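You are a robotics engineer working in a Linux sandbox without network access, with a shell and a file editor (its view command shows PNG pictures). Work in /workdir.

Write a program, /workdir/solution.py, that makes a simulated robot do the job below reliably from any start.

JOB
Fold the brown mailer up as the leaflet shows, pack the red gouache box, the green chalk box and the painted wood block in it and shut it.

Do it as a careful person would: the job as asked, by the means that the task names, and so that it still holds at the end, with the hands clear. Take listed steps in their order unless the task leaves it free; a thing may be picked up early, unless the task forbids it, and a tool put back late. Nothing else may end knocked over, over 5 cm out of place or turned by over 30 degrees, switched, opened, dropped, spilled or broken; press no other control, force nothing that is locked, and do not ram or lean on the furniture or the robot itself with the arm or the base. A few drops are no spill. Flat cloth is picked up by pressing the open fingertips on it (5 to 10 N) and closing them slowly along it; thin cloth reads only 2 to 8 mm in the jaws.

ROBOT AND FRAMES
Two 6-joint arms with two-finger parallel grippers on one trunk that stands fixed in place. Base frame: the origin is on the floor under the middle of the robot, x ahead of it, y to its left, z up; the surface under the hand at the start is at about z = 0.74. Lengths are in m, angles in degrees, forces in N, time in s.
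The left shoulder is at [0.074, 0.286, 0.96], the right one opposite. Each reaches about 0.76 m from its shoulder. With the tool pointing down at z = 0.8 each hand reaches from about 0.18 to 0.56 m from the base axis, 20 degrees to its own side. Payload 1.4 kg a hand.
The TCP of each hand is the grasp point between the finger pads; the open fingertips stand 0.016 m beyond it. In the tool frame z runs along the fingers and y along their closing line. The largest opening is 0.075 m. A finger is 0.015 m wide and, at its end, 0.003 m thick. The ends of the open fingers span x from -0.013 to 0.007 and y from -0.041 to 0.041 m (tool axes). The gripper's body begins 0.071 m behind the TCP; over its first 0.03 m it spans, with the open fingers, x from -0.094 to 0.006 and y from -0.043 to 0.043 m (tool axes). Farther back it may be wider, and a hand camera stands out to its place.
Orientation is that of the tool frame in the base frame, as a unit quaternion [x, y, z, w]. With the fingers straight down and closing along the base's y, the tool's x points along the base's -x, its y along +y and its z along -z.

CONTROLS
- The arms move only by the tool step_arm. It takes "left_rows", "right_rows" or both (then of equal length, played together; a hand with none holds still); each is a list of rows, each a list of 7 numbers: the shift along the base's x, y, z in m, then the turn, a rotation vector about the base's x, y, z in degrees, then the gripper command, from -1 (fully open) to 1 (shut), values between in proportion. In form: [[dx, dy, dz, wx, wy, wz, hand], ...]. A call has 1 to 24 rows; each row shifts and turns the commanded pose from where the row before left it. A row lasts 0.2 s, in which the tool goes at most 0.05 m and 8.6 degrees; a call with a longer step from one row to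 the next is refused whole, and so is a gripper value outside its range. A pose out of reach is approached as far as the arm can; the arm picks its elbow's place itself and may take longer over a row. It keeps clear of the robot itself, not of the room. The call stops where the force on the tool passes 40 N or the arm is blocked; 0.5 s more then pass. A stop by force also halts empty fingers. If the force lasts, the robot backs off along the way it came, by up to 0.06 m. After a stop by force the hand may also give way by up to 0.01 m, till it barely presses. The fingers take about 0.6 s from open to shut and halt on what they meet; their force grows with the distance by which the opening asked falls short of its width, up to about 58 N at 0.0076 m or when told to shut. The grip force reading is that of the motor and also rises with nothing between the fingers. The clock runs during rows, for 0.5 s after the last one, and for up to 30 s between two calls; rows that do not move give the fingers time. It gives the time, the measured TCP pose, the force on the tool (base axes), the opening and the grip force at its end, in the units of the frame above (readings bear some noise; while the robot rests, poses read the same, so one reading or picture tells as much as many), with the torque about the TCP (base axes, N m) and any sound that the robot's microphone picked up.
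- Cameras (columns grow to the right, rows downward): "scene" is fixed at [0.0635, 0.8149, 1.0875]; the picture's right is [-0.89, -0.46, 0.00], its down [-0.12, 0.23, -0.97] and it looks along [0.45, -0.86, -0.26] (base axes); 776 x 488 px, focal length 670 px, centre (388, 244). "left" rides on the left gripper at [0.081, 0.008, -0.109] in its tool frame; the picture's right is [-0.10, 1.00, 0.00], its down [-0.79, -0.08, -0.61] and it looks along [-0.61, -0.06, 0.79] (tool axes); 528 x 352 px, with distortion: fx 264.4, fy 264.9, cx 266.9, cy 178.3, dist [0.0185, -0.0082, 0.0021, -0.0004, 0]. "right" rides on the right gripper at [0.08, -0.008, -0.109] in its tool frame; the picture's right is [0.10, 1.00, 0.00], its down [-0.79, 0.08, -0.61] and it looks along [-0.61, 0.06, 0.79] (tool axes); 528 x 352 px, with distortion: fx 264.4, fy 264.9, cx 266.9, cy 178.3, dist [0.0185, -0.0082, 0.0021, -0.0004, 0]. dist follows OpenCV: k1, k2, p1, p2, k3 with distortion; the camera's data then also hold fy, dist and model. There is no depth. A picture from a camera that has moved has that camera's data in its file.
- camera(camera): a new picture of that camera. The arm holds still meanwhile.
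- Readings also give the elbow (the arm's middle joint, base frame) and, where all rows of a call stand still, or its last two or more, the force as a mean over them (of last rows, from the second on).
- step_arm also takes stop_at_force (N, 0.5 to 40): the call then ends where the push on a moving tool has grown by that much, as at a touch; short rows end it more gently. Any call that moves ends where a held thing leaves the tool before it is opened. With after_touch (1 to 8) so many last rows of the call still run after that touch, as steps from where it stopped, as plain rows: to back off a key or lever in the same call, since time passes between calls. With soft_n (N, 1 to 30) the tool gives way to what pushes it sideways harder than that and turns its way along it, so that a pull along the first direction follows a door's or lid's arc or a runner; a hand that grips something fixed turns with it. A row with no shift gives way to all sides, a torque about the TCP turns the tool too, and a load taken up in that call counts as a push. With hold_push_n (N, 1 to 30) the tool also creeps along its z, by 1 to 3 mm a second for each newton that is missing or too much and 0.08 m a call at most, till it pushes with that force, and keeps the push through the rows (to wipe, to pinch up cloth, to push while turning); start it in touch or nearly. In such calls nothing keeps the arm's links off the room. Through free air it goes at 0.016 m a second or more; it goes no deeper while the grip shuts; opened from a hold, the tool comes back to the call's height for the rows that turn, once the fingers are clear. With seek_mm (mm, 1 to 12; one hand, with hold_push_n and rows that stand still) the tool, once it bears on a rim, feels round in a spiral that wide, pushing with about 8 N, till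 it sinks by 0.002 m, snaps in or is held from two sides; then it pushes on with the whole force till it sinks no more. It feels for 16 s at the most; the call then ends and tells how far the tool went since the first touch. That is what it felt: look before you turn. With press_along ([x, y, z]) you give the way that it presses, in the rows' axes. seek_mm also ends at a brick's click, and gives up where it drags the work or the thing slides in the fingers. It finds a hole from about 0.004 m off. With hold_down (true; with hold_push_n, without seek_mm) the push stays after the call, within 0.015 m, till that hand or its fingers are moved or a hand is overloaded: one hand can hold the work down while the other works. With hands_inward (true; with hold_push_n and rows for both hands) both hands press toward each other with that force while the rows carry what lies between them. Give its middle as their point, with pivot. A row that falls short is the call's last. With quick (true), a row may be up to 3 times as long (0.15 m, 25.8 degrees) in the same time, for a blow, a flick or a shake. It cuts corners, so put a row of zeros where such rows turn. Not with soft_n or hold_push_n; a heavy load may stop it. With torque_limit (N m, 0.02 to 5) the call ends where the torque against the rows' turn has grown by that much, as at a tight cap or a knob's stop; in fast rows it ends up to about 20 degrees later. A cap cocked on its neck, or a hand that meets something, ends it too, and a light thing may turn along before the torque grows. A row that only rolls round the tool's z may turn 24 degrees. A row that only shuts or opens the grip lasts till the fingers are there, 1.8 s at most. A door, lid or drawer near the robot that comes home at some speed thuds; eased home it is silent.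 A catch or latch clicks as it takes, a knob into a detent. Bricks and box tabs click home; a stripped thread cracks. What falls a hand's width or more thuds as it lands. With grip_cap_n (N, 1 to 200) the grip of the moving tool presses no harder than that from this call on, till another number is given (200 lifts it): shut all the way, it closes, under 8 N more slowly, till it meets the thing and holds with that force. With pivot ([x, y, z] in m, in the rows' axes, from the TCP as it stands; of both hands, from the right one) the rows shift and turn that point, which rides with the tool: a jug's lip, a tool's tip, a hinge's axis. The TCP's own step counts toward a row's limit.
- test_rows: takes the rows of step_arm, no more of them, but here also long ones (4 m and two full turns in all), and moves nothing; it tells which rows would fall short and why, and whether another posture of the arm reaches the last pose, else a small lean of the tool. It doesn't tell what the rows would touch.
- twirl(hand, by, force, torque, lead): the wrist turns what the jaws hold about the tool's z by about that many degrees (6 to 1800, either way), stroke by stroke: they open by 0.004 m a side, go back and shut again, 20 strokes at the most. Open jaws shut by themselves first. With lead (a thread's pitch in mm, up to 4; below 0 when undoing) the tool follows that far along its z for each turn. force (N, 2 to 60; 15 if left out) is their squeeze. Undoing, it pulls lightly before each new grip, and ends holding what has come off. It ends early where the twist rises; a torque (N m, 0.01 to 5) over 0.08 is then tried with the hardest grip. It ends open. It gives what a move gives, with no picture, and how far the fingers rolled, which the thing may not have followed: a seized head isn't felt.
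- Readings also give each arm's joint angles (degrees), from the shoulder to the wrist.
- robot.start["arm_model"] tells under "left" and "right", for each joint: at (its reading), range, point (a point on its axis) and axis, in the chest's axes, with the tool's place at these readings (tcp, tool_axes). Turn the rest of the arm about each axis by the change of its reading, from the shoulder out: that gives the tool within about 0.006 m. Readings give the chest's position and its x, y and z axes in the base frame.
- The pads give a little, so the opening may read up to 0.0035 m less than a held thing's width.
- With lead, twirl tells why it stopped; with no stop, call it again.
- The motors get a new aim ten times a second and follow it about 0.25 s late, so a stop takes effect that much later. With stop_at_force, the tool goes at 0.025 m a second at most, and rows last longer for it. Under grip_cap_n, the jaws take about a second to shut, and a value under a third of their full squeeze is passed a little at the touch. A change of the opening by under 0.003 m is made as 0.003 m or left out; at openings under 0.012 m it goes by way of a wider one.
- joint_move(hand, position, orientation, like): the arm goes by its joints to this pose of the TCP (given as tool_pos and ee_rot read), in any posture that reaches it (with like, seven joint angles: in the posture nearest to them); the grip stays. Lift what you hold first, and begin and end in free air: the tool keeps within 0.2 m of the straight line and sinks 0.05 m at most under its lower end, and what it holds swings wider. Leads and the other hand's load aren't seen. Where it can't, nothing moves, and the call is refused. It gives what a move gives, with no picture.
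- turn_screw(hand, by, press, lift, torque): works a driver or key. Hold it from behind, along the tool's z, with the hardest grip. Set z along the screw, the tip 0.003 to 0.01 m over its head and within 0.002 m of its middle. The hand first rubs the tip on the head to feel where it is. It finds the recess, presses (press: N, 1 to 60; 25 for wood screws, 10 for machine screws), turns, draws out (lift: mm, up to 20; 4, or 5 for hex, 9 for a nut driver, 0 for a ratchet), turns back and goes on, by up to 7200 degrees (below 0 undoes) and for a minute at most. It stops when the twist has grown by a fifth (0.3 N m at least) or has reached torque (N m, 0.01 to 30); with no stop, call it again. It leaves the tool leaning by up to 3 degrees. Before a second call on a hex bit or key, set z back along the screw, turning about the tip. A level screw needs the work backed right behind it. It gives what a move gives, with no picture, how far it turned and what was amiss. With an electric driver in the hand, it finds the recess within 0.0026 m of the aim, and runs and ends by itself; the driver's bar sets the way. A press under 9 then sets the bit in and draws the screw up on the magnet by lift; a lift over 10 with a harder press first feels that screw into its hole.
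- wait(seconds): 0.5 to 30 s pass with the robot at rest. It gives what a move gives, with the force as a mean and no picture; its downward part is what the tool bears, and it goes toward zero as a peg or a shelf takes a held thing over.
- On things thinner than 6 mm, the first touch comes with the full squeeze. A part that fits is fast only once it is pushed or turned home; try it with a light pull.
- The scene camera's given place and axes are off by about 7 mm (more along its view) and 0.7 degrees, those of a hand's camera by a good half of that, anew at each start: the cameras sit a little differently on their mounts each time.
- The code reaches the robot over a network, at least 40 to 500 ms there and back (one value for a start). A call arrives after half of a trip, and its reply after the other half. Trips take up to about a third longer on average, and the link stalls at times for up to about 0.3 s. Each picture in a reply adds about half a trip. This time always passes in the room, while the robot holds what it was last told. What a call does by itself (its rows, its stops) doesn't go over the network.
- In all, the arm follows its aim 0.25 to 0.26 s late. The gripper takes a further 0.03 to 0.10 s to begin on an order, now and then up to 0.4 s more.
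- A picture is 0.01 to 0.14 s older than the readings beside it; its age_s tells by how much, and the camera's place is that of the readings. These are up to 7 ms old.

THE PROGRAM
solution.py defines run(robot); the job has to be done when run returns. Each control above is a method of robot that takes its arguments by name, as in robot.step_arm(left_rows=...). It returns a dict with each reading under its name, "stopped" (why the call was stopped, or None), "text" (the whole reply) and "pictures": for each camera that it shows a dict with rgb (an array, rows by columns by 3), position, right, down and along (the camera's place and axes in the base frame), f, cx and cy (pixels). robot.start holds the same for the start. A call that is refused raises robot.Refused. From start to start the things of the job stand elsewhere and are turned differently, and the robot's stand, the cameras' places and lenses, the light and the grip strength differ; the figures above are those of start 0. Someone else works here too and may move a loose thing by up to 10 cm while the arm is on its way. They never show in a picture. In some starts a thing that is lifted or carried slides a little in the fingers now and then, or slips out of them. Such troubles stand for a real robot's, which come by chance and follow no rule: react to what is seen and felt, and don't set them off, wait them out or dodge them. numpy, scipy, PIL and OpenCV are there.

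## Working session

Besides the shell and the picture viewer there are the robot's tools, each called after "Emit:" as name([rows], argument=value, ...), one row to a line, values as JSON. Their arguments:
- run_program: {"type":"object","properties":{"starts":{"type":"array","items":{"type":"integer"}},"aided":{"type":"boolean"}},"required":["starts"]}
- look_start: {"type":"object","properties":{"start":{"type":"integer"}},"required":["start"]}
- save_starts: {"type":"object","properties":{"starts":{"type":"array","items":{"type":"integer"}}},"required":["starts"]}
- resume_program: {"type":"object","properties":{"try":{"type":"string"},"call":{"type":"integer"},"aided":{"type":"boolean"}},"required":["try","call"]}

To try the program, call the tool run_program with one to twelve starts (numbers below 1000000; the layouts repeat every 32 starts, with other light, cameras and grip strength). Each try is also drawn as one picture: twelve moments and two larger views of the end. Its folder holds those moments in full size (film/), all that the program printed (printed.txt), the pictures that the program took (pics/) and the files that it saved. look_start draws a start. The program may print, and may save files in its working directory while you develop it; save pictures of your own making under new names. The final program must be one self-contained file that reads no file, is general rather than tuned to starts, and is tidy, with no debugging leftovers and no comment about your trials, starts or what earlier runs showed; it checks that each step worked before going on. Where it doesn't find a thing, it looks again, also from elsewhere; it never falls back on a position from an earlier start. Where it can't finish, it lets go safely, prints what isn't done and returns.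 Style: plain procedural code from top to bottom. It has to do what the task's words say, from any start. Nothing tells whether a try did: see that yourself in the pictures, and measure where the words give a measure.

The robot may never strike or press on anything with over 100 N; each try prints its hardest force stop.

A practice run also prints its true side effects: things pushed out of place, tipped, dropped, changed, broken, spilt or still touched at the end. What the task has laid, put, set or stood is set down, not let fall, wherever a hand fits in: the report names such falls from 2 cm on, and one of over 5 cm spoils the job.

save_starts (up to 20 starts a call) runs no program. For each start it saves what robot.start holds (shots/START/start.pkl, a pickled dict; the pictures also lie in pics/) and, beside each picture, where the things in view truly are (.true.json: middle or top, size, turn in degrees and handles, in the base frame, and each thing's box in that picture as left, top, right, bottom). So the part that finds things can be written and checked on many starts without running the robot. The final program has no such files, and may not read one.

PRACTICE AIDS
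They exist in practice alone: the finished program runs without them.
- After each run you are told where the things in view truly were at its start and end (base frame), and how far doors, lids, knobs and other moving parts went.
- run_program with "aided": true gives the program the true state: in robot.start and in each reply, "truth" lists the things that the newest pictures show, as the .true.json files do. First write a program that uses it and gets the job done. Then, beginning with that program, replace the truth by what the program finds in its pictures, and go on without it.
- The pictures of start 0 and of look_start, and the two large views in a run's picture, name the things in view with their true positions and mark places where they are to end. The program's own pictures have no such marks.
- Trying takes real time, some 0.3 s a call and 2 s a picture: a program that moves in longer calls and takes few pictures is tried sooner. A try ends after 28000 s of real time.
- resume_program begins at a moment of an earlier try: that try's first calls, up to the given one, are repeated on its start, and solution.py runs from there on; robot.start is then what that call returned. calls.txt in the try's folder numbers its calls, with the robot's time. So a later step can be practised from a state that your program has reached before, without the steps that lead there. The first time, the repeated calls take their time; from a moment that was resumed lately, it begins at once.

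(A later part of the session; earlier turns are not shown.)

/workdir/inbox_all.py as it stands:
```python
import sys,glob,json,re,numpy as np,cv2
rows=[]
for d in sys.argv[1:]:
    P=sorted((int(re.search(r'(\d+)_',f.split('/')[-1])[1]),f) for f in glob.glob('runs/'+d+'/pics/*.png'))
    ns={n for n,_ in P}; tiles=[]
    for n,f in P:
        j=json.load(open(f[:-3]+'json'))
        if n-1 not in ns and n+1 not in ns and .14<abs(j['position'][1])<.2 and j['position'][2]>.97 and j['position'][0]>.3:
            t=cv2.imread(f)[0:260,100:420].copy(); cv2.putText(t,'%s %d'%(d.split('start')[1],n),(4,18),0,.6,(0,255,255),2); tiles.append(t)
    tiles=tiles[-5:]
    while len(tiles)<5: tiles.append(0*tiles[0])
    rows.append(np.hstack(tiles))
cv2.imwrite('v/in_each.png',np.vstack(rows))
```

View /workdir/v/in_087.png

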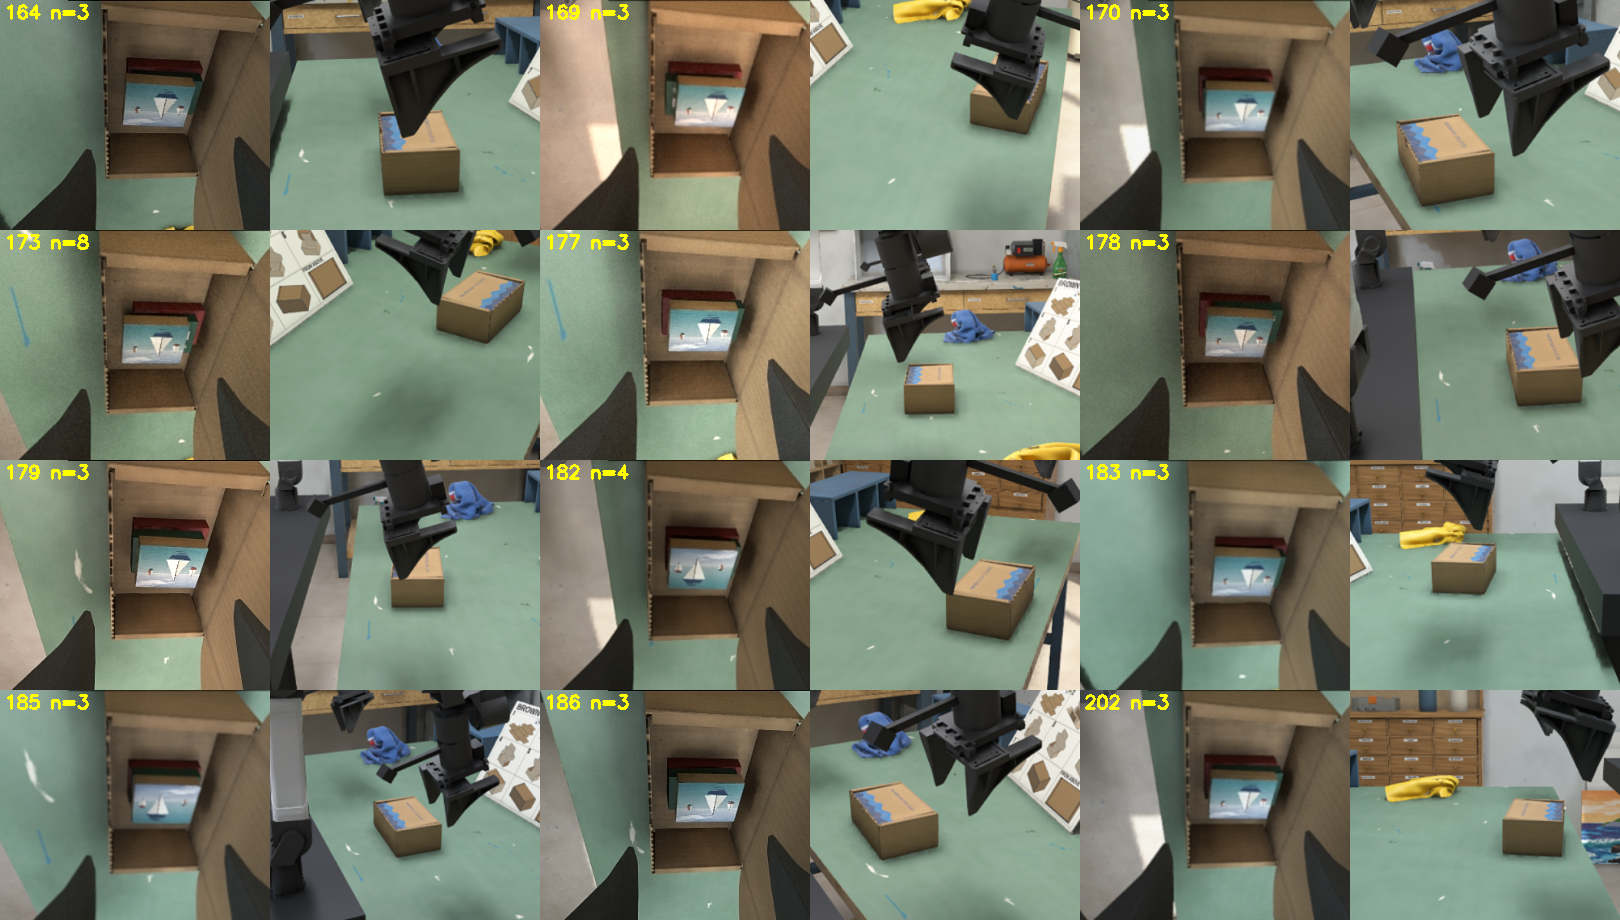

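```bash
cd /workdir && python3 inbox_all.py 087_start170 087_start182 087_start183 087_start173; cmp solution.py final_087.py && cmp solution.py runs/087_start202/solution.py && echo "solution.py is the file that ran"; grep -n -E "open\(|pickle|imwrite|np\.load|truth|devrun" solution.py
```

```text
solution.py is the file that ran
```

View /workdir/v/in_each.png

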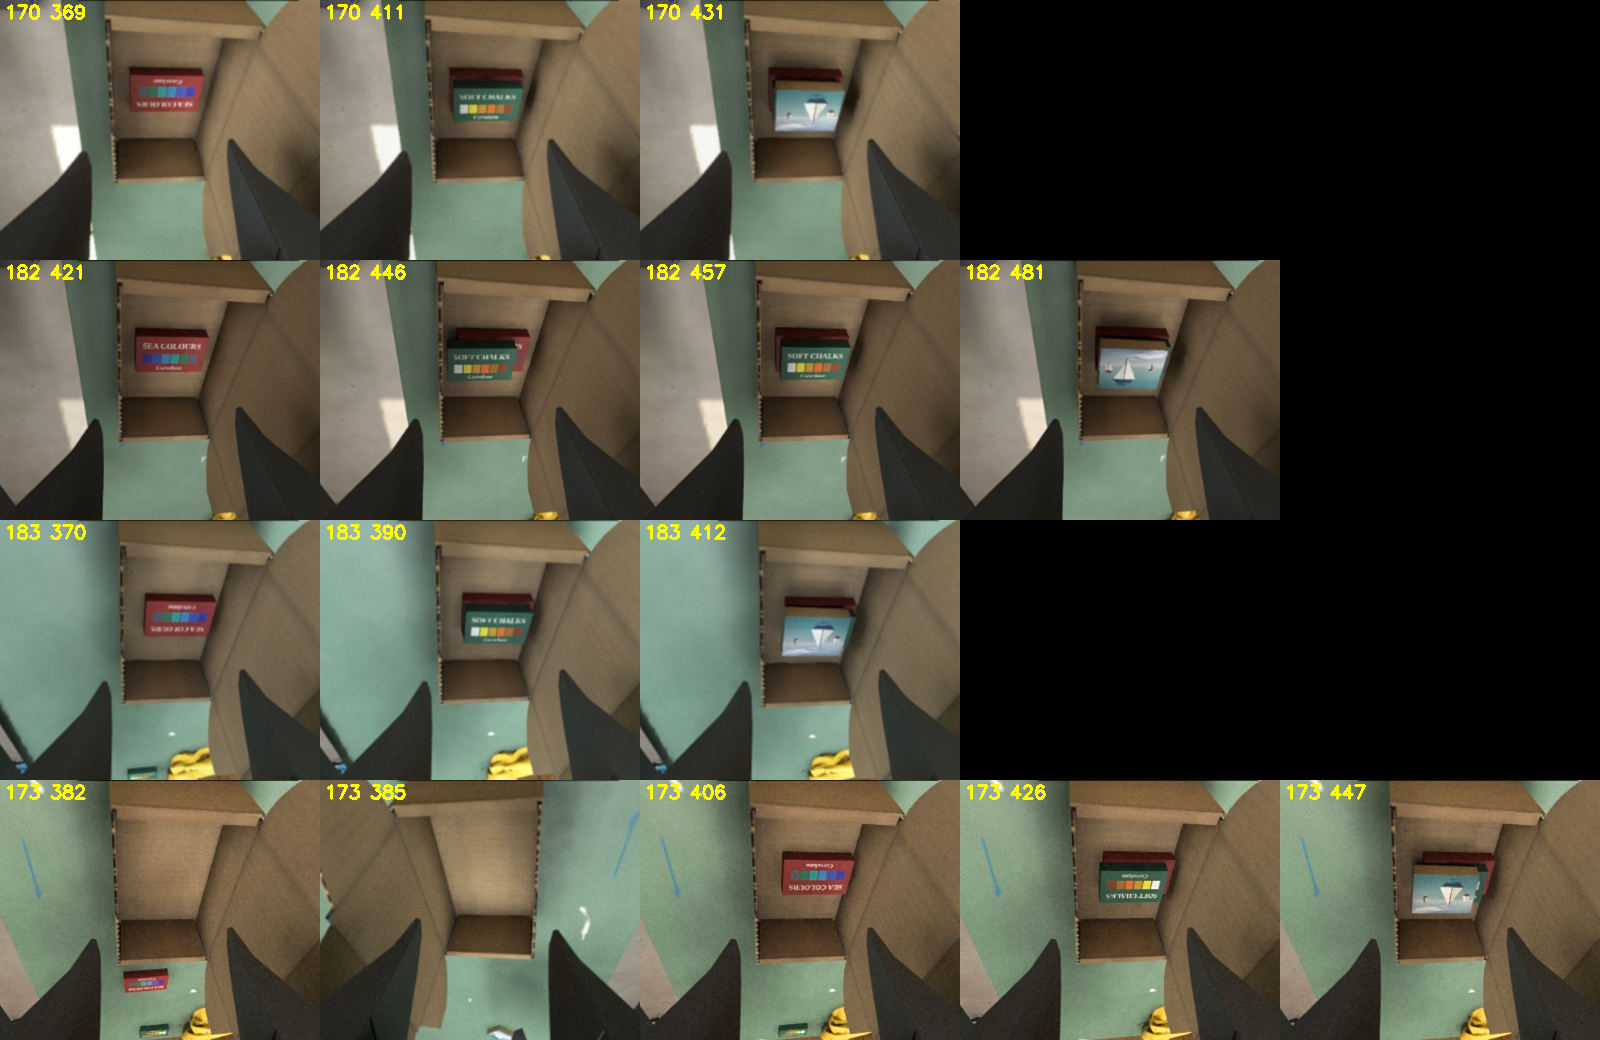

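```bash
cd /workdir && cmp solution.py final_087.py && echo same && python -m py_compile solution.py && echo compiles && wc -l solution.py && grep -nE "open\(|truth|pickle|np\.load|imread|imwrite|\.save\(" solution.py; grep -nE "^(import|from) " solution.py; grep -niE "#.*(start [0-9]|run [0-9]|trial|tried|earlier run|debug|TODO)" solution.py; ls -d */ | tail -30
```

```text
same
compiles
1636 solution.py
6:import itertools
7:import re
9:import cv2
10:import numpy as np
11:from scipy.ndimage import map_coordinates
12:from scipy.optimize import least_squares
13:from scipy.spatial.transform import Rotation
__pycache__/
pics/
runs/
shots/
start0/
states/
v/
```

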